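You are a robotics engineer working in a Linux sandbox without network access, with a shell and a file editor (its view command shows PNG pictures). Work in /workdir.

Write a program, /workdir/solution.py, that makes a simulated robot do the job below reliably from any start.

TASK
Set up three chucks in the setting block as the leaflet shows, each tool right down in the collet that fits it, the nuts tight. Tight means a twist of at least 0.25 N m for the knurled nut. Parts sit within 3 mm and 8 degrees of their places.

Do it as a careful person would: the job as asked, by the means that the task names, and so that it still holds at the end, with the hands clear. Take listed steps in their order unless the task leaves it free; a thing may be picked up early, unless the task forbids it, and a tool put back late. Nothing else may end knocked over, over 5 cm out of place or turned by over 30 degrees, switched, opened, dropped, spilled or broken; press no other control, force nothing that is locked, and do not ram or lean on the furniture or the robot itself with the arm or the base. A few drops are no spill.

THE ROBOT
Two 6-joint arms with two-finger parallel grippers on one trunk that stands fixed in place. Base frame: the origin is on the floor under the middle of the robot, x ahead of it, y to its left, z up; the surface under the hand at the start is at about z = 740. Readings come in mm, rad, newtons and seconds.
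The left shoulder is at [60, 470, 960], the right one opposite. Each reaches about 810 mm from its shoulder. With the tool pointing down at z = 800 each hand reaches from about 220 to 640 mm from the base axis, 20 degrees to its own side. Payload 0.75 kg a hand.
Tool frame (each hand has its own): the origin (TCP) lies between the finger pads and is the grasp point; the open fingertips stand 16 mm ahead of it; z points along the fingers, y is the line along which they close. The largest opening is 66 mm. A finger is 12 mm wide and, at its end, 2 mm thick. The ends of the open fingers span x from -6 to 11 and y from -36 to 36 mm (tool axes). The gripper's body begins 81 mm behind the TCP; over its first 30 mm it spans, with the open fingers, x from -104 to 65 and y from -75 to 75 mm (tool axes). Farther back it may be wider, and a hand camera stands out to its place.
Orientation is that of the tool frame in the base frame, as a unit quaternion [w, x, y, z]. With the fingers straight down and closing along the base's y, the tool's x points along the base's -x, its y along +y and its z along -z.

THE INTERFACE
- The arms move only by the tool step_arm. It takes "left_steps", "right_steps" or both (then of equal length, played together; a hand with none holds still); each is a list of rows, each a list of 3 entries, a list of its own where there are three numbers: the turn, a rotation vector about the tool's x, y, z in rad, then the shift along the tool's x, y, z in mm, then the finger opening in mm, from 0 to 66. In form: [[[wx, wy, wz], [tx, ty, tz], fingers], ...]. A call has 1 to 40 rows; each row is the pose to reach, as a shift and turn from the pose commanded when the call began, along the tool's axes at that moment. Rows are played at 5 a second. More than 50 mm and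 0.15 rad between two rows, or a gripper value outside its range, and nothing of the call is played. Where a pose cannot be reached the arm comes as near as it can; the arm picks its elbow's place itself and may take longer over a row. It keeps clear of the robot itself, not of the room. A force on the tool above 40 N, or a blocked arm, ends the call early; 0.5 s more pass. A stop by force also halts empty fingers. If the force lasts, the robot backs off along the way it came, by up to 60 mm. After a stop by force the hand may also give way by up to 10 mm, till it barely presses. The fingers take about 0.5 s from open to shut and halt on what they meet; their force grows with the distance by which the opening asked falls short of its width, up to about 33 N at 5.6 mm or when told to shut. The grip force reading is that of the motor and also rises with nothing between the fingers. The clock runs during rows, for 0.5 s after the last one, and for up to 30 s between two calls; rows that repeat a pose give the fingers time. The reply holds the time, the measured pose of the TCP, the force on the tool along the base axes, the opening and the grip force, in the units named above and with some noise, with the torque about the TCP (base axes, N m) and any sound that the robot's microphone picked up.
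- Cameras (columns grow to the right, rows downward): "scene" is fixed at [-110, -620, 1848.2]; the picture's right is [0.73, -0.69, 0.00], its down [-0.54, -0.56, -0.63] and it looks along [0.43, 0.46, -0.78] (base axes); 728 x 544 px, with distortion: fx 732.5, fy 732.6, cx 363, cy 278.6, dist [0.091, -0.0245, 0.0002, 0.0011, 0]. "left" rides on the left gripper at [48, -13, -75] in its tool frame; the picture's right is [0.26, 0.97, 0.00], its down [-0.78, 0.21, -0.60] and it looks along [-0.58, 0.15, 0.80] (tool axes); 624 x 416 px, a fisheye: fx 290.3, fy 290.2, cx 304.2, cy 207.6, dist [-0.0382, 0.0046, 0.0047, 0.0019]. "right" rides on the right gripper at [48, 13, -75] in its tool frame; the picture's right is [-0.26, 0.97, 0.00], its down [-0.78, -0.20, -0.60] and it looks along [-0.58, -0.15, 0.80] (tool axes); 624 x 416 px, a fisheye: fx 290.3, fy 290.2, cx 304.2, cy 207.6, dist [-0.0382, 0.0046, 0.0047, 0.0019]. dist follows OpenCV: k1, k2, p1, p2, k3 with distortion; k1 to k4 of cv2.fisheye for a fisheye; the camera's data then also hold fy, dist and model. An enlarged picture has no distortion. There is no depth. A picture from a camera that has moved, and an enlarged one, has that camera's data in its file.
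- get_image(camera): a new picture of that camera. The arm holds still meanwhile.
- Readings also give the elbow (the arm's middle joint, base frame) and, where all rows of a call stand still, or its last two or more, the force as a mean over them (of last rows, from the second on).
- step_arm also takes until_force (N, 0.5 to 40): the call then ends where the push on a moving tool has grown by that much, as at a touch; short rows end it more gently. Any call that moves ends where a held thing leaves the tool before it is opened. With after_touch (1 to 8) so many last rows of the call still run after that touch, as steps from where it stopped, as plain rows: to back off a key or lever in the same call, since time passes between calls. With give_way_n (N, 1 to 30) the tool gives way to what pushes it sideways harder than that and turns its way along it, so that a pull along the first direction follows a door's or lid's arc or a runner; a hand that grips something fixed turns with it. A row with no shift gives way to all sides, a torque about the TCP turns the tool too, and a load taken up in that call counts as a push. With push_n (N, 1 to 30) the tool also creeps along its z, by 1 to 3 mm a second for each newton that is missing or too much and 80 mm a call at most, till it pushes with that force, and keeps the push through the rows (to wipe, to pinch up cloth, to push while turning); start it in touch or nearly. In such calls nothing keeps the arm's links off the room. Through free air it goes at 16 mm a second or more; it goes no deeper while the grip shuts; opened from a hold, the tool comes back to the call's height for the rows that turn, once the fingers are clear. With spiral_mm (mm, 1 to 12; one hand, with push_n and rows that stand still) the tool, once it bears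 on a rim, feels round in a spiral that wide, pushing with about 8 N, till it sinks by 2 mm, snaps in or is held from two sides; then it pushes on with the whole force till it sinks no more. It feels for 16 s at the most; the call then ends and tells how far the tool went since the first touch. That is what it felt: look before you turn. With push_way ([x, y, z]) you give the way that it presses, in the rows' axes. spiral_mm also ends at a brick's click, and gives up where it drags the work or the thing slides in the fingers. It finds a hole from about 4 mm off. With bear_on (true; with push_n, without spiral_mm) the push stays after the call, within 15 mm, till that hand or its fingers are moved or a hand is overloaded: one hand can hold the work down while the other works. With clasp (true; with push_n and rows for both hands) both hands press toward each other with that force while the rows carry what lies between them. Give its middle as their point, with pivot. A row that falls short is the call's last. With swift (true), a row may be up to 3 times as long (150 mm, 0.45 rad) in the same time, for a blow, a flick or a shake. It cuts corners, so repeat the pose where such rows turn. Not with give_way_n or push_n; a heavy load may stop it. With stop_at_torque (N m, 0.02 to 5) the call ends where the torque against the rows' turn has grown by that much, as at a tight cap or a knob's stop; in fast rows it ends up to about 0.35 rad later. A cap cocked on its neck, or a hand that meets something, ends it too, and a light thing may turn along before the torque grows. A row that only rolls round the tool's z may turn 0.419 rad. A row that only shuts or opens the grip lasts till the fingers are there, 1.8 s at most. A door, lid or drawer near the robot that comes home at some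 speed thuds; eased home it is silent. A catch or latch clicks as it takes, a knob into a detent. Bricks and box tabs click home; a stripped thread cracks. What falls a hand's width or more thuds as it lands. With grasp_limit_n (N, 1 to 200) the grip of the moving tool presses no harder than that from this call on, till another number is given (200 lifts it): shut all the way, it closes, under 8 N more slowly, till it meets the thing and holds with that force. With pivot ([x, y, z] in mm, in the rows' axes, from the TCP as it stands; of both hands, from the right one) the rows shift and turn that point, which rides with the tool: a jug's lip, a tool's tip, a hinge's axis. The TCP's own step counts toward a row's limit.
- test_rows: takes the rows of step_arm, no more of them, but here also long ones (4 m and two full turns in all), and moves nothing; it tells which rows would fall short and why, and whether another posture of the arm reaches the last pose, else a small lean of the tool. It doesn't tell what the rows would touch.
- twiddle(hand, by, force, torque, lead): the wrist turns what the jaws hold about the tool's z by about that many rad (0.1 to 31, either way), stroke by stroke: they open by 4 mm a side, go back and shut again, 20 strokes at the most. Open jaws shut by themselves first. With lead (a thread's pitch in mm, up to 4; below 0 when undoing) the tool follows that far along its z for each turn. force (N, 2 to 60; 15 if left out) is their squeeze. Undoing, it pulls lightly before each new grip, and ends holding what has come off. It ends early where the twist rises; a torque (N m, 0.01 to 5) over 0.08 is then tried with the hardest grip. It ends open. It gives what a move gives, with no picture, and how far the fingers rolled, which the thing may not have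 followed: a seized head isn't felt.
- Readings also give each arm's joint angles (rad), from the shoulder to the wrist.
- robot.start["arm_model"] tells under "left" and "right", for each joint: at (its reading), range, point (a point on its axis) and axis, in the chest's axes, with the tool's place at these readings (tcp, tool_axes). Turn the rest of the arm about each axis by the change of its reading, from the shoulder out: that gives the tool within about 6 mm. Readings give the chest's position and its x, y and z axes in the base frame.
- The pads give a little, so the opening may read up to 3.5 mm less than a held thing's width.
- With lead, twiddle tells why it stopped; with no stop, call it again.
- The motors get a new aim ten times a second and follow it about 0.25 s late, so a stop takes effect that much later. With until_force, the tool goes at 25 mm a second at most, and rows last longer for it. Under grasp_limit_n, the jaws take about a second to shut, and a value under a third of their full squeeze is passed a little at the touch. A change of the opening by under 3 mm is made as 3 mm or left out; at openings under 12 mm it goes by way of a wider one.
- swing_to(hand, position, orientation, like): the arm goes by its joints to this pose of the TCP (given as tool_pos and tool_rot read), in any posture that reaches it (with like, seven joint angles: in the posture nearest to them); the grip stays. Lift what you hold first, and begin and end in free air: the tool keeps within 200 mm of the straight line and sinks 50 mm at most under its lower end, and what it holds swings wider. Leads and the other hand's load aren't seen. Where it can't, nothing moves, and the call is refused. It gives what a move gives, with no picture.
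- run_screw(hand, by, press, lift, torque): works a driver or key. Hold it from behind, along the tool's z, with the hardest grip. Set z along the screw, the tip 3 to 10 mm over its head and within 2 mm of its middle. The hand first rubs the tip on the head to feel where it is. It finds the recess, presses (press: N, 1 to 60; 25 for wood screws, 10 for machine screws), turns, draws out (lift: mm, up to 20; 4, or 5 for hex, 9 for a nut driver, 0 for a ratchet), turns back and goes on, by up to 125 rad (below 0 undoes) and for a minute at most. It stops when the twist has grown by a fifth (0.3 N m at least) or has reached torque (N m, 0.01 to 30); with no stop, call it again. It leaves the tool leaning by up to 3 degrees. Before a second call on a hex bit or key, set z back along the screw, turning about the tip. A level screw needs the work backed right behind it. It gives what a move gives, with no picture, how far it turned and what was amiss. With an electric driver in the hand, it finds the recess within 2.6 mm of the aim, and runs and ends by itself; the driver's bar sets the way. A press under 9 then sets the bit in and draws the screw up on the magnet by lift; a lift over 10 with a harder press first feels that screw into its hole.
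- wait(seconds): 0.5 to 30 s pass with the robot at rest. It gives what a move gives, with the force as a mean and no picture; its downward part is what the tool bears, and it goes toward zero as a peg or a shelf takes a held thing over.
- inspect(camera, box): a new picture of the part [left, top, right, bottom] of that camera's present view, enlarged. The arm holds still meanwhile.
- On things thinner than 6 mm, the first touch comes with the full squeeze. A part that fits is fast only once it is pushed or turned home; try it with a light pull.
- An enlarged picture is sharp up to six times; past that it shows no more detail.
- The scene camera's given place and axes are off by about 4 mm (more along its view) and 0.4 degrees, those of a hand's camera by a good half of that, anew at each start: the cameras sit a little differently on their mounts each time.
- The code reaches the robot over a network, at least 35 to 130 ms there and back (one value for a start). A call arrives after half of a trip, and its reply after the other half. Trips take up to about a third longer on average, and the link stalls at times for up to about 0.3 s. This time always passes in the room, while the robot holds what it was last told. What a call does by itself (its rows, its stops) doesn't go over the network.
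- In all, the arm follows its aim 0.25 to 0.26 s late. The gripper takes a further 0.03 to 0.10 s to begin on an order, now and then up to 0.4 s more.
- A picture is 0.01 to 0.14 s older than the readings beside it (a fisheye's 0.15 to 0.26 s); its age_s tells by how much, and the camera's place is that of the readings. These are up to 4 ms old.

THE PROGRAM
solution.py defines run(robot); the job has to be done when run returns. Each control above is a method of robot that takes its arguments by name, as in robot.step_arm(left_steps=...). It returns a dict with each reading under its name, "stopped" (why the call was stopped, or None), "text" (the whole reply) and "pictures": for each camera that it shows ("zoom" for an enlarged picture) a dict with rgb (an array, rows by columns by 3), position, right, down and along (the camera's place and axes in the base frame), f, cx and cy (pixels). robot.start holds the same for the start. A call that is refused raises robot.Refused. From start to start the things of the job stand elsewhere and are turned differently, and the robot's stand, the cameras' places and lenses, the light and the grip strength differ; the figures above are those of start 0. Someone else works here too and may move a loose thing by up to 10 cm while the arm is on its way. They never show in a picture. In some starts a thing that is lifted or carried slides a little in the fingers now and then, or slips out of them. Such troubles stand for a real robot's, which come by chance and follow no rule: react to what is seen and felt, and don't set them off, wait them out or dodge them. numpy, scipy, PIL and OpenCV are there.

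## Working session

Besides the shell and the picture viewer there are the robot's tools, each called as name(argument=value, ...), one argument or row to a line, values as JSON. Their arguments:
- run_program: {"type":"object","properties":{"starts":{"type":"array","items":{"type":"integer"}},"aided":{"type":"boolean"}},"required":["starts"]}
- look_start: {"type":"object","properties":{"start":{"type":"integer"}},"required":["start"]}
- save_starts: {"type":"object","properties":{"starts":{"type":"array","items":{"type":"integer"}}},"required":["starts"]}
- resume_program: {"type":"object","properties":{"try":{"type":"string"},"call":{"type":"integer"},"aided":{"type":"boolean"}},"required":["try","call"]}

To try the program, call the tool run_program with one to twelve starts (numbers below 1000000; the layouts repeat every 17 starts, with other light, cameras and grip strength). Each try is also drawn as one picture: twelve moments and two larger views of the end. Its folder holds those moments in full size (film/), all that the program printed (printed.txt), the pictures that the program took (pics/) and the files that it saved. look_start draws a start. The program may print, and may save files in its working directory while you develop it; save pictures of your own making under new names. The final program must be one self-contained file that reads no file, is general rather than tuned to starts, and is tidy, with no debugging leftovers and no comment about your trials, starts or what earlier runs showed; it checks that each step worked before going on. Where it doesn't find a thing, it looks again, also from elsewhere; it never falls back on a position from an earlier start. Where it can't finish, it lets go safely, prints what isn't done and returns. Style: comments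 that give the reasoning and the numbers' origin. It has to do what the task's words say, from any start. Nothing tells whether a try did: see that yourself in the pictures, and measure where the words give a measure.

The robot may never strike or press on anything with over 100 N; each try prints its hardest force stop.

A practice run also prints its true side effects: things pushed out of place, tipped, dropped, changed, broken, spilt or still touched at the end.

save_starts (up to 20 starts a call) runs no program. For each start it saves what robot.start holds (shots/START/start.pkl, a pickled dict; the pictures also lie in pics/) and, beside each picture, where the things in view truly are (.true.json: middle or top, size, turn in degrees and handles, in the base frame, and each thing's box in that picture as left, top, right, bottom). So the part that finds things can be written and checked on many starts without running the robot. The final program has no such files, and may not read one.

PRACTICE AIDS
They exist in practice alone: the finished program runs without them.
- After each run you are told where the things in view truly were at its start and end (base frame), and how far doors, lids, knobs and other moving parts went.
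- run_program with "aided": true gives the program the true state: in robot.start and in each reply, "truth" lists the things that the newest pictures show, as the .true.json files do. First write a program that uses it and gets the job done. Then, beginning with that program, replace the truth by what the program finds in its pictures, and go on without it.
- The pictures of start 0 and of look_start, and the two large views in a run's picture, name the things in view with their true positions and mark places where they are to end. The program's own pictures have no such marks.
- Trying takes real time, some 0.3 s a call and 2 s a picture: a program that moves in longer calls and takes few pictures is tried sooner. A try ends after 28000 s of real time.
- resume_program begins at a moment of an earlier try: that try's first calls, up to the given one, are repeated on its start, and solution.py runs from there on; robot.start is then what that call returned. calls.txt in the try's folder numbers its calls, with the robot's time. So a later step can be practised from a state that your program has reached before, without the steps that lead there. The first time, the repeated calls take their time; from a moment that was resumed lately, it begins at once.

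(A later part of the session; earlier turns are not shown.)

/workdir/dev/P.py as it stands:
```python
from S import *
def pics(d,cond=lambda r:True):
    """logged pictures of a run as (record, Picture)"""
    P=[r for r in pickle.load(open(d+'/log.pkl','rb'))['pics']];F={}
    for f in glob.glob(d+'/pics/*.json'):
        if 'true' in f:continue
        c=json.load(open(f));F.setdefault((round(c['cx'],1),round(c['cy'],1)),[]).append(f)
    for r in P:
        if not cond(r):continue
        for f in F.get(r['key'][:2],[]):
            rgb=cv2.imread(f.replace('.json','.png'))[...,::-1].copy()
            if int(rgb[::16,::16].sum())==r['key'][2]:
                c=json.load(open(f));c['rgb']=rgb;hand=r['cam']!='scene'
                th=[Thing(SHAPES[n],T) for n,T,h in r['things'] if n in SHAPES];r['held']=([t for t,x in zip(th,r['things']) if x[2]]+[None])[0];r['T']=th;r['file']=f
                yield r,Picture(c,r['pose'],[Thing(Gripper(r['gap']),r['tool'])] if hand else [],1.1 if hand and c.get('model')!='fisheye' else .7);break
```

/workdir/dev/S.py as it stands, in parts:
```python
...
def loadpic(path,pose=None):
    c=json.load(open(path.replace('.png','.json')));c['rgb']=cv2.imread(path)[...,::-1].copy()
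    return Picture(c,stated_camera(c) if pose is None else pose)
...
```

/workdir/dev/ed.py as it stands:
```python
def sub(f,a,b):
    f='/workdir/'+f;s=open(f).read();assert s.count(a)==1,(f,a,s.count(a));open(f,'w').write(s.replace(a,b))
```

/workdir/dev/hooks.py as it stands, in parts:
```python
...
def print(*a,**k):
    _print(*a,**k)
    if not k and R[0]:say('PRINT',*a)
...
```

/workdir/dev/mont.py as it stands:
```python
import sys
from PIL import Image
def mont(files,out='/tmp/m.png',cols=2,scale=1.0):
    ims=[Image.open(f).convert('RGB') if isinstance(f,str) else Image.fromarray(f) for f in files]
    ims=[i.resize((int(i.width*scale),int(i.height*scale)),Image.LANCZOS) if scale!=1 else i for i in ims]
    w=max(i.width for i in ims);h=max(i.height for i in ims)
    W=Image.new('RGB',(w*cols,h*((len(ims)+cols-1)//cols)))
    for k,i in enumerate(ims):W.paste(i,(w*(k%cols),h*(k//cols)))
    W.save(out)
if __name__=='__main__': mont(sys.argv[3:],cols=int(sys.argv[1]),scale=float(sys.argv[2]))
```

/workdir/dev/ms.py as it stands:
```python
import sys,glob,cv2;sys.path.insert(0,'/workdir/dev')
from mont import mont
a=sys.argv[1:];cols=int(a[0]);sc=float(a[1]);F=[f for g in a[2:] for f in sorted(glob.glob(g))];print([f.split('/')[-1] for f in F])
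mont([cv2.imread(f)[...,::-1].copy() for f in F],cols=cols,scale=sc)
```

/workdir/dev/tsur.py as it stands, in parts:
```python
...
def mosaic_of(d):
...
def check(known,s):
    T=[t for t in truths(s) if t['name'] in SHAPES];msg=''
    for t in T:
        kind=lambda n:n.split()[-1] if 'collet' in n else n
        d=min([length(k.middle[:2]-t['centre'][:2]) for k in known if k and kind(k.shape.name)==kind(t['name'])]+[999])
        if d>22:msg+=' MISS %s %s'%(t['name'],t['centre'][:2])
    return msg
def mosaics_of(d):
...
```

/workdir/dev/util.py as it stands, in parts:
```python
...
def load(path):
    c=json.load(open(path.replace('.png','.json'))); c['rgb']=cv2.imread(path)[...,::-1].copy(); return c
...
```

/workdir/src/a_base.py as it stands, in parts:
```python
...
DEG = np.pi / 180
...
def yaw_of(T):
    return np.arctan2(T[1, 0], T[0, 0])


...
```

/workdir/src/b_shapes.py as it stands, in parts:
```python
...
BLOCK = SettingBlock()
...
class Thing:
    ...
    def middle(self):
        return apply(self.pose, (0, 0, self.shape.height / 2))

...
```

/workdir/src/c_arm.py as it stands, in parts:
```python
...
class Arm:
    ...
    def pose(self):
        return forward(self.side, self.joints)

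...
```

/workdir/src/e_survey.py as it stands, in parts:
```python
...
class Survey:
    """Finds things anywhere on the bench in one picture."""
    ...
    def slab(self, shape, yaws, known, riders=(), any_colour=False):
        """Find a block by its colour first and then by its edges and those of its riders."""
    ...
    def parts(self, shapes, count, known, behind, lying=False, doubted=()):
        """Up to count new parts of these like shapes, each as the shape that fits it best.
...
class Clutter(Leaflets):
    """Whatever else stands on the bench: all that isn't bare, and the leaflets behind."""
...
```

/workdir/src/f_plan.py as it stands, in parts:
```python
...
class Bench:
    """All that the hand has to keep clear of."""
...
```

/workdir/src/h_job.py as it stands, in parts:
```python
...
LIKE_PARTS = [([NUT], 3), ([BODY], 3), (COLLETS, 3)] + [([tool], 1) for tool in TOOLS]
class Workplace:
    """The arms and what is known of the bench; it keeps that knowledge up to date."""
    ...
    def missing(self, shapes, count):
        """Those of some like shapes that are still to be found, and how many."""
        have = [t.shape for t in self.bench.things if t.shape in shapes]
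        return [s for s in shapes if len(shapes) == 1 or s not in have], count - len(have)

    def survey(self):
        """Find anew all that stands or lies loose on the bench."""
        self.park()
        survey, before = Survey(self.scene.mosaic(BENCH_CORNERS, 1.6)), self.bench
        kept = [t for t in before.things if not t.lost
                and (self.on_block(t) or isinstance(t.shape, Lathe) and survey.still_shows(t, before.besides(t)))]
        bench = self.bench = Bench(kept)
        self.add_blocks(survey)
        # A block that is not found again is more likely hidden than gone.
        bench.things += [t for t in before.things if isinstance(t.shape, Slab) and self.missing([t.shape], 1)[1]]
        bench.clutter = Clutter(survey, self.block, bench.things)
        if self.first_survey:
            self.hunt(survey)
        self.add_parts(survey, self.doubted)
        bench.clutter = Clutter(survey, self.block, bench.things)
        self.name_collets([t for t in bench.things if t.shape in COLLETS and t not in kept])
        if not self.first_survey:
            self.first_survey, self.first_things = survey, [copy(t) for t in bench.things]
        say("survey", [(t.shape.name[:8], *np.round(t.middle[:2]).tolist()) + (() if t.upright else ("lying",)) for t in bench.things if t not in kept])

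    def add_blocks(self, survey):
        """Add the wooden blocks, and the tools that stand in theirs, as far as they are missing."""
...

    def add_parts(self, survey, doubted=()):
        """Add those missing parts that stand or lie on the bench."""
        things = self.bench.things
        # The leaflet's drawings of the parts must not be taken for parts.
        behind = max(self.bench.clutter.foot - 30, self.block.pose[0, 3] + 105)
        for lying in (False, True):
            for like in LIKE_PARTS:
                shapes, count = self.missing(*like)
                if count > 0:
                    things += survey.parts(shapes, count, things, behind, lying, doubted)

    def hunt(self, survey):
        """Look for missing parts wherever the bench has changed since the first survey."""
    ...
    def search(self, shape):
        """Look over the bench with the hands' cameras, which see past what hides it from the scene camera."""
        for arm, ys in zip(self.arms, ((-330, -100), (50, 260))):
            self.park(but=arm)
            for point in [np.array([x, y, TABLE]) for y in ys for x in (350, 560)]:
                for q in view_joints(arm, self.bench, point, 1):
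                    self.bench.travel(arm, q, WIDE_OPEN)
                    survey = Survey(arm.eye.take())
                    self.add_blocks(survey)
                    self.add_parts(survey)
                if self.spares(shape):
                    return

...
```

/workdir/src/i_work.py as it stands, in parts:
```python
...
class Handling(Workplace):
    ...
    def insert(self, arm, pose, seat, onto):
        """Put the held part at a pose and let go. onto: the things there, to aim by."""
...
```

```bash
cd /workdir; cat > /tmp/e6.py <<'EOF'
import sys;sys.path.insert(0,'dev')
from ed import sub
sub('src/h_job.py','''        if self.first_survey:
            self.hunt(survey)
        self.add_parts(survey, self.doubted)
''','''        self.add_parts(survey, False, self.doubted)
        if self.first_survey:
            self.hunt(survey)
        self.add_parts(survey, True, self.doubted)
''')
sub('src/h_job.py','''    def add_parts(self, survey, doubted=()):
        """Add those missing parts that stand or lie on the bench."""
''','''    def add_parts(self, survey, lying, doubted=()):
        """Add those missing parts that stand, or lie, on the bench."""
''')
sub('src/h_job.py','''        for lying in (False, True):
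            for like in LIKE_PARTS:
                shapes, count = self.missing(*like)
                if count > 0:
                    things += survey.parts(shapes, count, things, behind, lying, doubted)
''','''        for like in LIKE_PARTS:
            shapes, count = self.missing(*like)
            if count > 0:
                things += survey.parts(shapes, count, things, behind, lying, doubted)
''')
sub('src/h_job.py','''                    self.add_parts(survey)
''','''                    for lying in (False, True):
                        self.add_parts(survey, lying)
''')
EOF
python3 /tmp/e6.py && python3 dev/build.py
cat > /tmp/t8.py <<'EOF'
import sys;sys.path.insert(0,'dev')
from tsur import *
import S as SS
D=sorted(glob.glob('runs/013*')+glob.glob('runs/014*')+glob.glob('runs/020*')+glob.glob('runs/024*')+glob.glob('runs/029*')+glob.glob('runs/031*')+glob.glob('runs/032*'))[int(sys.argv[1])::2]
for d in D:
    t0=time.time();s=int(d.split('start')[1])
    W=Workplace.__new__(Workplace);W.misses=[];msg=[];SS.say=lambda *x:msg.append(x)
    W.block=Survey(loadpic(d+'/pics/003_scene.png')).slab(BLOCK,np.arange(-12,13,2)*DEG,[])
    try:m,w=mosaic_of(d)
    except Exception as e:print(d,'no mosaic',W.block and W.block.pose[:3,3]);continue
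    sv=Survey(m);W.bench=Bench([W.block]);W.add_blocks(sv);W.bench.clutter=Clutter(sv,W.block,W.bench.things)
    W.add_parts(sv,False);W.add_parts(sv,True);K=W.bench.things
    print(d,len(K),'foot %.0f'%W.bench.clutter.foot,[(t.shape.name,t.middle.round().tolist(),round(yaw_of(t.pose)/DEG)) for t in K if not t.upright],check(K,s%17 if not os.path.exists('shots/%d'%s) else s),'%.0fs'%(time.time()-t0),flush=True)
EOF
sed -i '1s/import sys/import os,sys/' /tmp/t8.py
(OMP_NUM_THREADS=1 python3 /tmp/t8.py 0 > /tmp/o0.txt 2>&1 &  OMP_NUM_THREADS=1 python3 /tmp/t8.py 1 > /tmp/o1.txt 2>&1; wait); cat /tmp/o0.txt /tmp/o1.txt | sort
```

```text
runs/013_start17 15 foot 648 []  21s
runs/013_start18 15 foot 690 []  21s
runs/013_start19 15 foot 690 []  16s
runs/013_start20 15 foot 690 []  23s
runs/013_start21 15 foot 620 []  15s
runs/013_start22 15 foot 676 []  25s
runs/013_start23 15 foot 690 [('chuck body', [633.0, 66.0, 761.0], -94)]  37s
runs/013_start24 15 foot 690 []  23s
runs/013_start25 15 foot 690 []  19s
runs/013_start26 15 foot 690 []  25s
runs/013_start27 15 foot 676 []  23s
runs/013_start28 15 foot 690 []  17s
runs/014_start17 15 foot 652 []  21s
runs/014_start19 15 foot 690 []  16s
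runs/014_start22 15 foot 672 []  MISS chuck block [481.0, -26.0] 21s
runs/014_start26 15 foot 690 []  23s
runs/020_start17 15 foot 652 []  16s
runs/020_start21 15 foot 620 []  14s
runs/024_start19 15 foot 690 []  14s
runs/024_start21 15 foot 620 []  13s
runs/029_start21 15 foot 620 []  14s
runs/029_start29 no mosaic [549.48 -99.16 740.  ]
runs/029_start30 15 foot 690 []  15s
runs/031_start21 15 foot 620 []  13s
runs/031_start31 15 foot 656 []  19s
runs/031_start32 15 foot 690 []  21s
runs/031_start33 15 foot 690 []  20s
runs/032_start34 15 foot 656 []  18s
runs/032_start35 15 foot 690 []  18s
runs/032_start36 15 foot 690 []  23s
runs/032_start40 15 foot 690 [('chuck body', [637.0, 86.0, 761.0], -98)]  43s
```

run_program(
  starts=[34,35,41,42],
)

```text
start 34: the program ran to its end; ended at 1287 s after 731 calls; force stops 0; side effects: none; picture: runs/034_start34/film.png
truly, at the start (base frame, mm): chuck body middle [366.0, -28.0, 773.0], turned 127.0 degrees; small collet middle [253.0, 116.0, 760.0], turned -25.0 degrees; edge finder middle [498.0, -332.0, 790.0], turned -99.0 degrees; chuck body middle [484.0, 56.0, 773.0], turned 146.0 degrees; medium collet middle [329.0, 114.0, 760.0], turned -135.0 degrees; reamer middle [444.0, -323.0, 794.0], turned -99.0 degrees; chuck body middle [404.0, -114.0, 773.0], turned 67.0 degrees; large collet middle [261.0, 13.0, 760.0], turned 49.0 degrees; test bar middle [553.0, -341.0, 788.0], turned -99.0 degrees; knurled nut middle [333.0, -125.0, 752.0], turned -95.0 degrees; knurled nut middle [336.0, -236.0, 752.0], turned 63.0 degrees; knurled nut middle [274.0, -337.0, 752.0], turned -81.0 degrees; locking pin middle [350.0, 266.0, 764.0], turned -90.0 degrees; chuck block middle [479.0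, 100.0, 755.0], turned -83.0 degrees; pin rest middle [350.0, 255.0, 752.0], turned -90.0 degrees; tool block middle [498.0, -332.0, 757.0], turned -99.0 degrees
truly, at the end (base frame, mm): chuck body middle [490.0, -110.0, 783.0], turned 91.0 degrees; small collet middle [490.0, -34.0, 810.0], turned -102.0 degrees; edge finder middle [490.0, -34.0, 834.0], turned -143.0 degrees; chuck body middle [490.0, -34.0, 783.0], turned 88.0 degrees; medium collet middle [490.0, -110.0, 810.0], turned -139.0 degrees; reamer middle [490.0, -111.0, 838.0], turned -164.0 degrees; chuck body middle [490.0, -185.0, 783.0], turned 92.0 degrees; large collet middle [490.0, -185.0, 810.0], turned -121.0 degrees; test bar middle [490.0, -185.0, 832.0], turned 179.0 degrees; knurled nut middle [490.0, -34.0, 819.0], turned -111.0 degrees; knurled nut middle [490.0, -110.0, 819.0], turned -67.0 degrees; knurled nut middle [490.0, -185.0, 819.0], turned 143.0 degrees; locking pin middle [350.0, 266.0, 764.0], turned -90.0 degrees; letter t type middle [317.0, 381.0, 767.0], turned -90.0 degrees; pin rest middle [350.0, 255.0, 752.0], turned -90.0 degrees; letter x type middle [317.0, 427.0, 767.0], turned -90.0 degrees
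All three chucks are set up and tight.

start 35: the program ran to its end; ended at 1498 s after 840 calls; force stops 0; side effects: none; picture: runs/034_start35/film.png
truly, at the start (base frame, mm): chuck body middle [481.0, -145.0, 773.0], turned -8.0 degrees; small collet middle [439.0, 70.0, 760.0], turned -79.0 degrees; edge finder middle [507.0, -313.0, 790.0], turned -115.0 degrees; chuck body middle [539.0, 196.0, 773.0], turned -88.0 degrees; medium collet middle [368.0, 52.0, 760.0], turned 75.0 degrees; reamer middle [457.0, -290.0, 794.0], turned -115.0 degrees; chuck body middle [620.0, 207.0, 773.0], turned -138.0 degrees; large collet middle [482.0, -81.0, 760.0], turned 17.0 degrees; test bar middle [556.0, -337.0, 788.0], turned -115.0 degrees; knurled nut middle [411.0, -117.0, 752.0], turned 4.0 degrees; knurled nut middle [369.0, -232.0, 752.0], turned 63.0 degrees; knurled nut middle [373.0, -339.0, 752.0], turned -54.0 degrees; tool block middle [507.0, -313.0, 757.0], turned -115.0 degrees; locking pin middle [450.0, 266.0, 764.0], turned -90.0 degrees; pin rest middle [450.0, 255.0, 752.0], turned -90.0 degrees; chuck block middle [575.0, 82.0, 755.0], turned -90.0 degrees
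truly, at the end (base frame, mm): chuck body middle [590.0, -185.0, 783.0], turned -93.0 degrees; small collet middle [590.0, -35.0, 810.0], turned -79.0 degrees; edge finder middle [590.0, -35.0, 834.0], turned -134.0 degrees; chuck body middle [590.0, -110.0, 783.0], turned -93.0 degrees; medium collet middle [590.0, -109.0, 810.0], turned 27.0 degrees; reamer middle [590.0, -109.0, 838.0], turned 136.0 degrees; chuck body middle [590.0, -35.0, 783.0], turned -91.0 degrees; large collet middle [589.0, -185.0, 810.0], turned 23.0 degrees; test bar middle [589.0, -185.0, 832.0], turned -55.0 degrees; knurled nut middle [590.0, -35.0, 819.0], turned -3.0 degrees; knurled nut middle [590.0, -110.0, 819.0], turned 36.0 degrees; knurled nut middle [590.0, -185.0, 819.0], turned -131.0 degrees
T1: the nut is not seen right down
All three chucks are set up and tight.

start 41: the program ran to its end; ended at 1321 s after 566 calls; force stops 0; side effects: none; picture: runs/034_start41/film.png
truly, at the start (base frame, mm): chuck body middle [448.0, -21.0, 773.0], turned 3.0 degrees; small collet middle [326.0, 134.0, 760.0], turned -164.0 degrees; edge finder middle [535.0, -253.0, 790.0], turned -113.0 degrees; chuck body middle [482.0, 219.0, 773.0], turned 121.0 degrees; medium collet middle [316.0, 206.0, 760.0], turned 160.0 degrees; reamer middle [484.0, -231.0, 794.0], turned -113.0 degrees; chuck body middle [629.0, 179.0, 773.0], turned -19.0 degrees; large collet middle [365.0, -8.0, 760.0], turned -128.0 degrees; test bar middle [585.0, -275.0, 788.0], turned -113.0 degrees; knurled nut middle [374.0, -109.0, 752.0], turned 2.0 degrees; knurled nut middle [322.0, -179.0, 752.0], turned -179.0 degrees; knurled nut middle [398.0, -233.0, 752.0],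 turned -72.0 degrees; locking pin middle [400.0, 316.0, 764.0], turned -90.0 degrees; pin rest middle [400.0, 305.0, 752.0], turned -90.0 degrees; chuck block middle [525.0, 132.0, 755.0], turned -90.0 degrees; letter t type middle [367.0, 431.0, 767.0], turned -90.0 degrees
truly, at the end (base frame, mm): chuck body middle [540.0, -135.0, 783.0], turned -93.0 degrees; small collet middle [540.0, 15.0, 810.0], turned 81.0 degrees; edge finder middle [535.0, -253.0, 790.0], turned -113.0 degrees; chuck body middle [540.0, 15.0, 783.0], turned 90.0 degrees; medium collet middle [316.0, 206.0, 760.0], turned 160.0 degrees; reamer middle [484.0, -231.0, 794.0], turned -113.0 degrees; chuck body middle [540.0, -59.0, 783.0], turned -89.0 degrees; large collet middle [365.0, -8.0, 760.0], turned -128.0 degrees; test bar middle [585.0, -275.0, 788.0], turned -113.0 degrees; knurled nut middle [374.0, -109.0, 752.0], turned 2.0 degrees; knurled nut middle [322.0, -179.0, 752.0], turned -179.0 degrees; knurled nut middle [398.0, -233.0, 752.0], turned -72.0 degrees; locking pin middle [400.0, 316.0, 764.0], turned -90.0 degrees; pin rest middle [400.0, 305.0, 752.0], turned -90.0 degrees; letter t type middle [367.0, 431.0, 767.0], turned -90.0 degrees
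T3: the chuck body is not home
T2: no hand can take the medium collet
T2: no hand can take the medium collet
T2: no hand can take the medium collet
T2: the medium collet is not where it was
T2: no hand can take the medium collet
T2: no hand can take the medium collet
T2: no hand can take the medium collet
T2: no hand can take the medium collet
T2: no hand can take the medium collet
Giving up: the medium collet could not be fitted
Not done - T1: edge finder, knurled nut, tightening; T2: medium collet, reamer, knurled nut, tightening; T3: large collet, test bar, knurled nut, tightening

start 42: the program ran to its end; ended at 1208 s after 705 calls; force stops 0; side effects: none; picture: runs/034_start42/film.png
truly, at the start (base frame, mm): chuck body middle [464.0, -141.0, 773.0], turned 165.0 degrees; small collet middle [342.0, 56.0, 760.0], turned 155.0 degrees; edge finder middle [541.0, -230.0, 790.0], turned -72.0 degrees; chuck body middle [625.0, -55.0, 773.0], turned -88.0 degrees; medium collet middle [308.0, 236.0, 760.0], turned -130.0 degrees; reamer middle [489.0, -247.0, 794.0], turned -72.0 degrees; chuck body middle [337.0, 140.0, 773.0], turned -126.0 degrees; large collet middle [372.0, -82.0, 760.0], turned -18.0 degrees; test bar middle [593.0, -213.0, 788.0], turned -72.0 degrees; knurled nut middle [432.0, 7.0, 752.0], turned -151.0 degrees; knurled nut middle [356.0, -161.0, 752.0], turned 147.0 degrees; knurled nut middle [383.0, -300.0, 752.0], turned 146.0 degrees; tool block middle [541.0, -230.0, 757.0], turned -72.0 degrees; locator screw middle [458.0, -425.0, 767.0], turned -90.0 degrees; locking pin middle [400.0, 316.0, 764.0], turned -90.0 degrees; chuck block middle [525.0, 132.0, 755.0], turned -90.0 degrees
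truly, at the end (base frame, mm): chuck body middle [540.0, -135.0, 783.0], turned 89.0 degrees; small collet middle [540.0, 15.0, 810.0], turned -142.0 degrees; edge finder middle [540.0, 15.0, 834.0], turned -128.0 degrees; chuck body middle [540.0, -60.0, 783.0], turned -92.0 degrees; medium collet middle [540.0, -59.0, 810.0], turned -68.0 degrees; reamer middle [540.0, -59.0, 838.0], turned -98.0 degrees; chuck body middle [540.0, 16.0, 783.0], turned -91.0 degrees; large collet middle [540.0, -135.0, 810.0], turned -18.0 degrees; test bar middle [540.0, -135.0, 832.0], turned -100.0 degrees; knurled nut middle [540.0, 16.0, 819.0], turned -123.0 degrees; knurled nut middle [540.0, -60.0, 819.0], turned 41.0 degrees; knurled nut middle [540.0, -135.0, 819.0], turned 79.0 degrees; locking pin middle [400.0, 316.0, 764.0], turned -90.0 degrees; pin rest middle [400.0, 305.0, 752.0], turned -90.0 degrees; letter t type middle [367.0, 431.0, 767.0], turned -90.0 degrees
All three chucks are set up and tight.
```

```bash
cd /workdir; grep -v "lower\|reach" runs/034_start41/out.txt | cut -c1-260 | sed -n 1,200p | grep -n "" | sed -n '20,140p' | grep -v "in hand\|align\|yaw\|gap" | cut -c1-230
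```

```text
20:[105 213] checkpoint 00
21:[106 213] grasp chuck body [626.18 168.75 773.  ] left cost 8.2 tilt 40
22:[110 219] locate chuck body [ 3.23  1.02 -0.49] 92 120
24:[110 219] grasp chuck body [629.47 169.7  772.47] left cost 8.3 tilt 35
25:[112 221] locate chuck body [ 0.37 -0.29  0.1 ] 101 116
27:[114 223] locate chuck body [-0.04  0.09  0.  ] 102 110
32:[118 227] turn cost inf
33:[118 227] relay 0.2755415749386694 [390.  50. 740.] 5.0 0.0
35:[133 250] grasp chuck body [390.9  49.1 773. ] right cost 0.4 tilt 30
36:[136 260] locate chuck body [-2.46 -0.13  0.07] 105 123
38:[138 263] locate chuck body [-0.07  0.07 -0.26] 97 113
43:[142 266] turn cost 0.39526875250741383
48:[162 290] SEATED chuck body [-0.15 -0.    0.51 -0.32  0.41 -0.  ] 86 97
49:[162 290] checkpoint 01
50:[163 290] grasp chuck body [444.06 -28.97 773.  ] right cost 0.4 tilt 20
51:[167 295] locate chuck body [-0.15  0.75 -0.39] 89 117
53:[169 298] locate chuck body [-0.01  0.09  0.01] 91 110
58:[174 303] turn cost 0.4827767597627904
63:[201 336] SEATED chuck body [ 0.15 -0.11  3.2  -0.7   0.09 -0.  ] 56 101
64:[201 336] PRINT T3: the chuck body is not home
65:[202 336] grasp chuck body [ 535.17 -143.33  785.2 ] right cost 0.4 tilt 20
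66:[205 343] locate chuck body [-0.21 -0.13 -3.25] 91 103
68:[207 346] locate chuck body [ 0.04  0.45 -0.06] 80 85
73:[211 349] turn cost 0.055950048121064466
77:[234 373] SEATED chuck body [-0.15  0.22  0.56  0.03  0.2  -0.  ] 90 103
78:[234 373] checkpoint 02
79:[235 373] grasp small collet [324.03 127.   760.11] left cost 0.5 tilt 35
80:[238 385] locate small collet [ 1.4  -0.19  0.35] 67 90
81:[238 385] bore 4.65 5 0.7236580881431363
82:[240 387] locate small collet [ 0.15  1.01 -0.3 ] 67 89
86:[244 391] turn cost 0.12064547987183631
91:[262 416] SEATED small collet [-0.05  0.11  0.49  0.04  0.08  0.  ] 49 73
92:[262 416] checkpoint 10
93:[272 420] patch [257.   9. 765.] 0.37887394
94:[274 437] pinned medium collet [262.82  32.02 740.09] 28.231332602176824 11 94
95:[276 442] pinned medium collet [287.97 -29.87 804.24] 115.67096606350495 31 92
96:[276 442] patch [287.  59. 765.] 0.23964442
97:[278 449] pinned medium collet [260.74  38.58 822.52] 152.27618084411677 10 77
98:[280 454] pinned medium collet [281.36  74.21 814.72] 114.47449946170177 20 65
99:[280 454] patch [251. -55. 765.] 0.23466758
100:[283 465] pinned medium collet [256.3  -66.24 805.1 ] 94.43280493173532 7 69
101:[285 469] pinned medium collet [250.42 -73.17 811.61] 95.8848143994739 10 69
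102:[285 469] patch [655. 211. 765.] 0.22915205
103:[288 480] pinned medium collet [677.38 242.75 752.33] 152.89497099428533 20 79
104:[290 484] pinned medium collet [633.16 190.27 812.78] 153.45930439533333 29 71
105:[290 484] bores []
106:[290 484] survey [('tool blo', 529.0, -263.0), ('chuck bl', 522.0, 122.0)]
107:[297 512] grasp medium collet [691.52 386.62 754.49] right cost inf tilt 20
108:[297 512] PRINT T2: no hand can take the medium collet
109:[308 523] patch [259.   9. 765.] 0.36984572
110:[310 540] pinned medium collet [263.67   6.65 783.37] 122.58736039850203 9 71
111:[312 544] pinned medium collet [276.35 -28.1  825.35] 45.45045615853968 25 92
112:[312 544] patch [283.  61. 765.] 0.24161449
113:[314 551] pinned medium collet [257.42  39.99 828.72] 152.35231275582734 11 74
114:[316 556] pinned medium collet [258.25  14.47 837.01] 104.40384009649965 26 68
115:[316 556] patch [655. 211. 765.] 0.22814499
116:[318 563] pinned medium collet [677.18 242.73 752.29] 150.68410630419424 18 85
117:[320 567] pinned medium collet [649.78 191.7  797.36] 104.47567869189143 30 67
118:[320 567] patch [249. -55. 765.] 0.2163754
119:[323 579] pinned medium collet [254.07 -69.89 806.19] 95.28630121639758 6 69
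120:[325 583] pinned medium collet [249.2  -74.95 811.83] 94.80065012062161 10 69
121:[325 583] bores []
122:[325 583] survey [('tool blo', 529.0, -263.0), ('chuck bl', 522.0, 122.0)]
123:[331 606] grasp medium collet [692.31 333.01 754.49] right cost inf tilt 20
124:[331 606] PRINT T2: no hand can take the medium collet
125:[342 617] patch [257.  11. 765.] 0.3716351
126:[344 634] pinned medium collet [259.75  -8.47 802.1 ] 124.1389319725761 11 72
127:[346 638] pinned medium collet [278.88 -24.53 825.27] 38.19339865560893 30 93
128:[346 638] patch [271.  69. 765.] 0.26675504
129:[348 645] pinned medium collet [220.28  49.05 796.62] 161.66762667004596 15 67
130:[350 650] pinned medium collet [261.23  38.77 809.74] 11.17082523637555 30 91
131:[350 650] patch [251. -53. 765.] 0.25061026
132:[353 661] pinned medium collet [251.   -68.72 813.59] 85.36320082117031 10 68
133:[355 665] pinned medium collet [251.66 -78.09 823.14] 94.38883361878965 19 70
134:[355 665] patch [655. 211. 765.] 0.2319869
135:[358 676] pinned medium collet [676.41 243.59 749.75] 151.11114552307916 22 83
136:[360 681] pinned medium collet [637.93 189.48 809.61] 159.23439363657937 30 74
137:[360 681] bores []
138:[360 681] survey [('tool blo', 529.0, -263.0), ('chuck bl', 522.0, 122.0), ('reamer', 478.0, -241.0)]
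139:[367 714] grasp medium collet [691.11 386.98 754.49] right cost inf tilt 20
140:[367 714] PRINT T2: no hand can take the medium collet
```

```bash
cd /workdir; for s in 34 35 42; do echo == $s; grep "PRINT\|!!\|turns\|sweep\|SEATED knur\|real\|relay\|survey\|GONE" runs/034_start$s/out.txt | grep -v "!! .*torque" | cut -c1-200; done
```

```text
== 34
[52 118] survey [('tool blo', 499.0, -331.0), ('chuck bl', 481.0, 102.0), ('edge fin', 500.0, -331.0), ('reamer', 445.0, -323.0), ('test bar', 554.0, -341.0), ('knurled ', 275.0, -335.0), ('knurled ',
[467 645] SEATED knurled nut [-0.01  0.18 -0.19  0.03  0.17 -0.  ] 33 40
[467 645] sweep left 40.0 355.0 90.0
[531 844] turns 3.103384010599278
[533 845] SEATED knurled nut [ 0.06 -0.1   0.01  0.01 -0.05 -0.  ] 12 43
[536 856] SEATED knurled nut [ 0.24 -0.41 -0.41 -0.15 -0.06 -0.  ] 26 39
[569 902] SEATED knurled nut [-0.11 -0.24 -0.31 -0.31  0.4   0.  ] 32 37
[569 902] sweep right 10.0 135.0 90.0
[632 1068] turns 3.116922271470784
[634 1070] SEATED knurled nut [-0.26 -0.22 -0.3  -0.16 -0.07 -0.  ] 27 36
[664 1109] SEATED knurled nut [-0.18  0.39  0.52 -0.33  0.47 -0.  ] 29 33
[664 1109] sweep right 25.0 125.00000000000001 90.0
[728 1280] turns 3.0661939352635543
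[730 1281] SEATED knurled nut [-0.21 -0.24  0.57  0.05 -0.2   0.  ] 23 36
[731 1286] PRINT All three chucks are set up and tight.
[731 1286] real 1157.6811785697937
== 35
[54 123] survey [('tool blo', 508.0, -304.0), ('chuck bl', 572.0, 89.0), ('edge fin', 507.0, -304.0), ('reamer', 458.0, -280.0), ('test bar', 557.0, -327.0), ('knurled ', 411.0, -110.0), ('knurled ', 
[62 158] relay 1.213269932593329 [390. -10. 740.] -64.99999999999999 0.0
[128 256] relay 0.3101889603627107 [390. -10. 740.] -45.000000000000014 0.0
[477 674] SEATED knurled nut [-0.25  0.05  0.33  0.01 -0.06 -0.  ] 34 41
[477 674] sweep left 50.0 340.0 45.0
[589 976] turns 3.091365724493936
[591 978] SEATED knurled nut [ 0.12  0.13  2.45  0.15 -0.01  0.  ] 29 42
[591 978] PRINT T1: the nut is not seen right down
[591 978] sweep left 50.0 340.0 45.0
[606 996] turns 0.01655027705083976
[608 998] SEATED knurled nut [-0.04  0.18 -0.03 -0.02  0.1  -0.  ] 33 42
[638 1039] SEATED knurled nut [-0.02  0.28  0.7   0.2  -0.19 -0.  ] 27 41
[638 1039] sweep right 40.0 25.0 50.0
[737 1269] turns 3.1192153211181397
[739 1271] SEATED knurled nut [ 0.11 -0.2   0.06 -0.11  0.07 -0.  ] 33 40
[773 1313] SEATED knurled nut [-0.07  0.45 -0.26 -0.35  0.45  0.  ] 31 35
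[773 1313] sweep right 29.999999999999996 75.0 90.0
[836 1490] turns 3.0695987421784707
[838 1491] SEATED knurled nut [-0.15 -0.26 -0.2  -0.23  0.12 -0.  ] 33 36
[840 1498] PRINT All three chucks are set up and tight.
[840 1498] real 1384.8524267673492
== 42
[56 122] survey [('tool blo', 538.0, -234.0), ('chuck bl', 523.0, 129.0), ('edge fin', 539.0, -233.0), ('reamer', 487.0, -250.0), ('test bar', 591.0, -216.0), ('knurled ', 430.0, 5.0), ('knurled ', 35
[410 566] SEATED knurled nut [-0.05  0.1   0.23  0.   -0.01  0.  ] 35 40
[410 566] sweep left 40.0 0.0 90.0
[477 756] turns 3.0563030390255985
[479 758] SEATED knurled nut [-0.23  0.14  0.06  0.05 -0.13  0.  ] 35 42
[508 799] SEATED knurled nut [-0.1   0.15  0.59  0.02 -0.33 -0.  ] 34 41
[508 799] sweep right 35.0 25.0 50.0
[607 1001] turns 3.072787026080146
[609 1003] SEATED knurled nut [-0.07 -0.24 -0.09 -0.31 -0.2   0.  ] 30 39
[638 1037] SEATED knurled nut [-0.1   0.15  0.03 -0.3   0.17  0.  ] 28 33
[638 1037] sweep right 25.0 80.0 90.0
[701 1200] turns 3.060361078977351
[703 1202] SEATED knurled nut [-0.21 -0.08 -0.57  0.08  0.32  0.  ] 29 37
[705 1208] PRINT All three chucks are set up and tight.
[705 1208] real 1121.10835146904
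```

```bash
cd /workdir; grep "survey\|bores\|GONE" runs/034_start41/out.txt | head -4 | cut -c1-700; cat > /tmp/t33.py <<'EOF'
import sys;sys.path.insert(0,'dev')
from tsur import *
M=mosaics_of('runs/034_start41');print([m[0] for m in M])
mont([M[0][1].rgb,M[1][1].rgb],cols=2,scale=.8)
EOF
python3 /tmp/t33.py
```

```text
[57 121] bores [np.float64(7.9), np.float64(4.65)]
[57 121] survey [('tool blo', 529.0, -263.0), ('chuck bl', 522.0, 122.0), ('edge fin', 529.0, -262.0), ('reamer', 478.0, -240.0), ('test bar', 579.0, -285.0), ('knurled ', 369.0, -116.0), ('knurled ', 317.0, -186.0), ('knurled ', 393.0, -241.0), ('chuck bo', 626.0, 169.0), ('chuck bo', 444.0, -29.0), ('chuck bo', 480.0, 210.0), ('large co', 362.0, -15.0), ('small co', 324.0, 127.0)]
[290 484] bores []
[290 484] survey [('tool blo', 529.0, -263.0), ('chuck bl', 522.0, 122.0)]
[63, 298, 337, 374, 413, 452, 488, 524, 560, 591]
```

View /tmp/m.png

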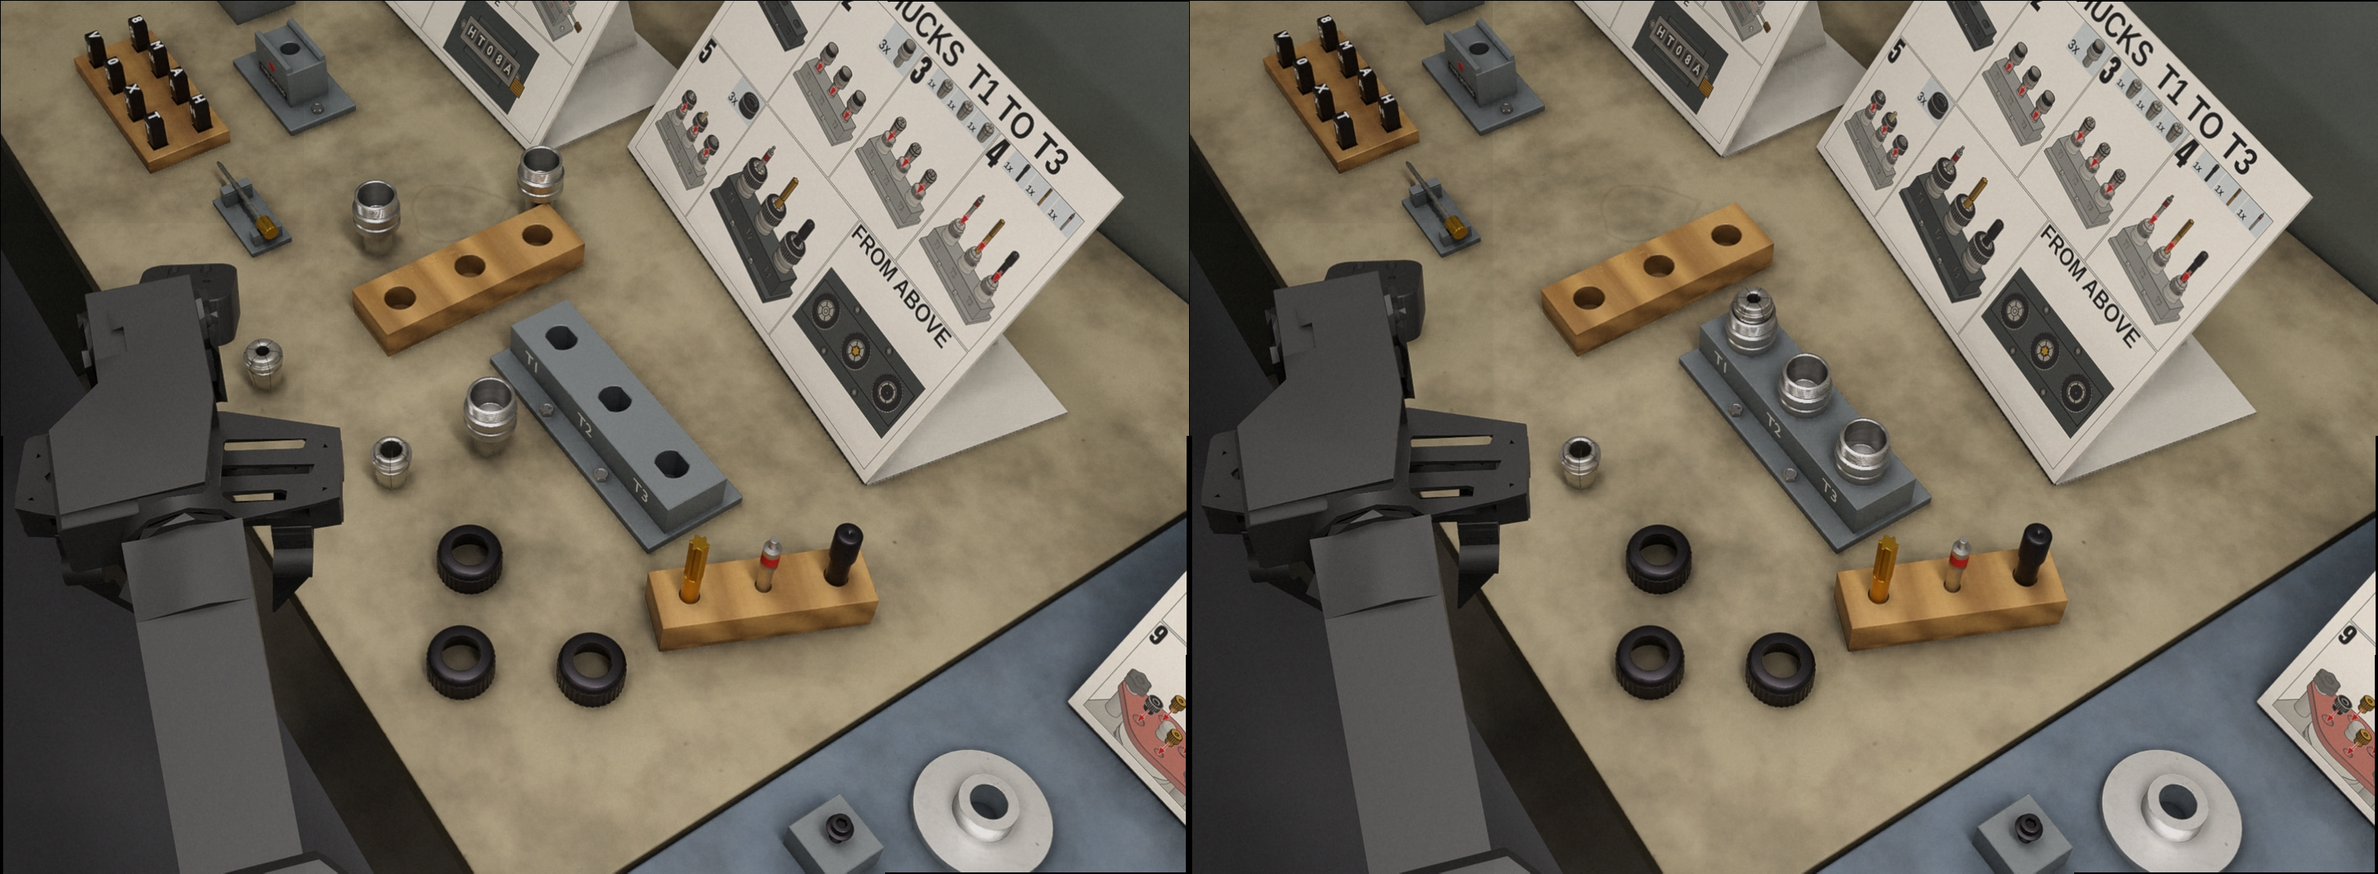

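```bash
cd /workdir; cat > /tmp/t34.py <<'EOF'
import glob,json,numpy as np
seen={}
for f in glob.glob('runs/*/pics/000_scene.json')+glob.glob('shots/*/pics/000_scene.json'):
    s=int(f.split('/')[1].split('start')[-1]);j=json.load(open(f));seen[s]=j
for s in sorted(seen):j=seen[s];print(s,s%17,np.round(j['position']),np.round(j['along'],2),round(j['f']))
EOF
python3 /tmp/t34.py; cat dev/S.py | head -40
```

```text
0 0 [-110. -620. 1848.] [ 0.43  0.46 -0.78] 732
1 1 [ 146. -602. 1459.] [ 0.36  0.62 -0.7 ] 548
2 2 [ 316. -656. 1440.] [ 0.24  0.75 -0.62] 700
3 3 [ 329. -717. 1364.] [ 0.06  0.82 -0.56] 651
4 4 [ 230. -590. 1468.] [ 0.19  0.7  -0.69] 578
5 5 [ 252. -812. 1469.] [ 0.19  0.7  -0.69] 620
6 6 [ 188. -729. 1378.] [ 0.27  0.76 -0.59] 652
7 7 [ -289. -1167.  1722.] [ 0.45  0.72 -0.52] 732
8 8 [ 271. -692. 1456.] [ 0.19  0.69 -0.69] 688
9 9 [ 118. -751. 1450.] [ 0.42  0.6  -0.68] 649
10 10 [ 241. -771. 1389.] [ 0.16  0.79 -0.59] 644
11 11 [ 408.  592. 1385.] [ 0.11 -0.8  -0.59] 726
12 12 [    6. -1415.  1683.] [ 0.25  0.82 -0.52] 732
13 13 [ 286. -677. 1351.] [ 0.17  0.8  -0.57] 629
14 14 [ 158. -600. 1623.] [ 0.21  0.53 -0.82] 672
15 15 [ 353. -709. 1486.] [ 0.1   0.69 -0.72] 640
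16 16 [  73. -722. 1862.] [ 0.33  0.56 -0.76] 732
17 0 [ 142.   66. 1679.] [ 0.29 -0.19 -0.94] 614
18 1 [ 178. -612. 1468.] [ 0.35  0.62 -0.7 ] 545
19 2 [ 359. -704. 1372.] [ 0.07  0.83 -0.55] 640
20 3 [ 259. -977. 1598.] [ 0.15  0.79 -0.59] 732
21 4 [ 257. -527. 1537.] [ 0.1   0.64 -0.76] 562
22 5 [  97. -788. 1446.] [ 0.35  0.64 -0.68] 677
23 6 [ 167. -605. 1520.] [ 0.27  0.62 -0.73] 618
24 7 [ 334.  704. 1319.] [ 0.14 -0.84 -0.53] 675
25 8 [ 272. -574. 1576.] [ 0.13  0.57 -0.81] 671
26 9 [ 312. -787. 1478.] [ 0.12  0.68 -0.72] 638
27 10 [  98. -747. 1360.] [ 0.41  0.72 -0.57] 732
28 11 [ 445.  411. 1584.] [ 0.08 -0.57 -0.82] 712
29 12 [ 176. -757. 1360.] [ 0.31  0.75 -0.58] 599
30 13 [ 128. -912. 1588.] [ 0.24  0.77 -0.59] 732
31 14 [ 285.  492. 1480.] [ 0.25 -0.66 -0.7 ] 732
32 15 [   12. -1016.  1547.] [ 0.37  0.73 -0.58] 732
33 16 [  146. -1033.  1570.] [ 0.29  0.79 -0.54] 732
34 0 [ 279.  359. 1572.] [ 0.11 -0.51 -0.85] 698
35 1 [ 359.  631. 1364.] [ 0.15 -0.8  -0.58] 670
36 2 [  13. -958. 1511.] [ 0.34  0.8  -0.5 ] 732
40 6 [  81. -766. 1708.] [ 0.25  0.53 -0.81] 523
41 7 [   8. -682. 1796.] [ 0.35  0.57 -0.74] 732
42 8 [ 113. -997. 1590.] [ 0.29  0.75 -0.6 ] 732
import sys,glob,json,pickle,time
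sys.path.insert(0,'/workdir/dev')
exec(compile(''.join(open(f).read() for f in sorted(glob.glob('/workdir/src/*.py')))+open('/workdir/dev/hooks.py').read(),'src','exec'))
from mont import mont
def loadpic(path,pose=None):
    c=json.load(open(path.replace('.png','.json')));c['rgb']=cv2.imread(path)[...,::-1].copy()
    return Picture(c,stated_camera(c) if pose is None else pose)
def draw(pic,E,good=None,s=1,im=None,gamma=.8):
    if im is None:im=cv2.resize((255*(pic.rgb/255.)**gamma).astype(np.uint8),None,fx=s,fy=s,interpolation=cv2.INTER_CUBIC)
    for i,u in enumerate(pic.project(E)):
        if np.abs(u).max()<3000:cv2.polylines(im,[(((u[1:4]+.5)*s-.5)*16).astype(np.int32)],False,(0,255,0) if good is None or good[i] else (255,0,0),1,cv2.LINE_AA,4)
    return im
def drawfit(pic,f,s=1,im=None):return draw(pic,apply(f.move@inverse(f.last_move),f.edges[0]),f.found,s,im)
def crop(im,u,w,h):
    u=np.int32(u);return cv2.getRectSubPix(im,(w,h),(float(u[0]),float(u[1])))
def loadcp(f):return restore(open(f,'rb').read())
def truths(s):
    T={}
    for f in glob.glob('/workdir/shots/%d/pics/*.true.json'%(s%17)):
        for t in json.load(open(f))['things']:T[(t['name'],tuple(t['centre']))]=t
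    return list(T.values())
SHAPES={s.name:s for s in [BODY,NUT,BLOCK,TOOL_BLOCK,CHUCK_BLOCK]+COLLETS+TOOLS}
```

```bash
cd /workdir; python3 dev/ms.py 2 1 shots/7/pics/000_scene.png runs/013_start17/pics/003_scene.png runs/013_start24/pics/003_scene.png runs/034_start41/pics/003_scene.png; ls runs/034_start41/film | head -20
```

```text
['000_scene.png', '003_scene.png', '003_scene.png', '003_scene.png']
00_0s.png
01_36s.png
02_79s.png
03_169s.png
04_225s.png
05_310s.png
06_399s.png
07_575s.png
08_763s.png
09_964s.png
10_1134s.png
11_1321s.png
```

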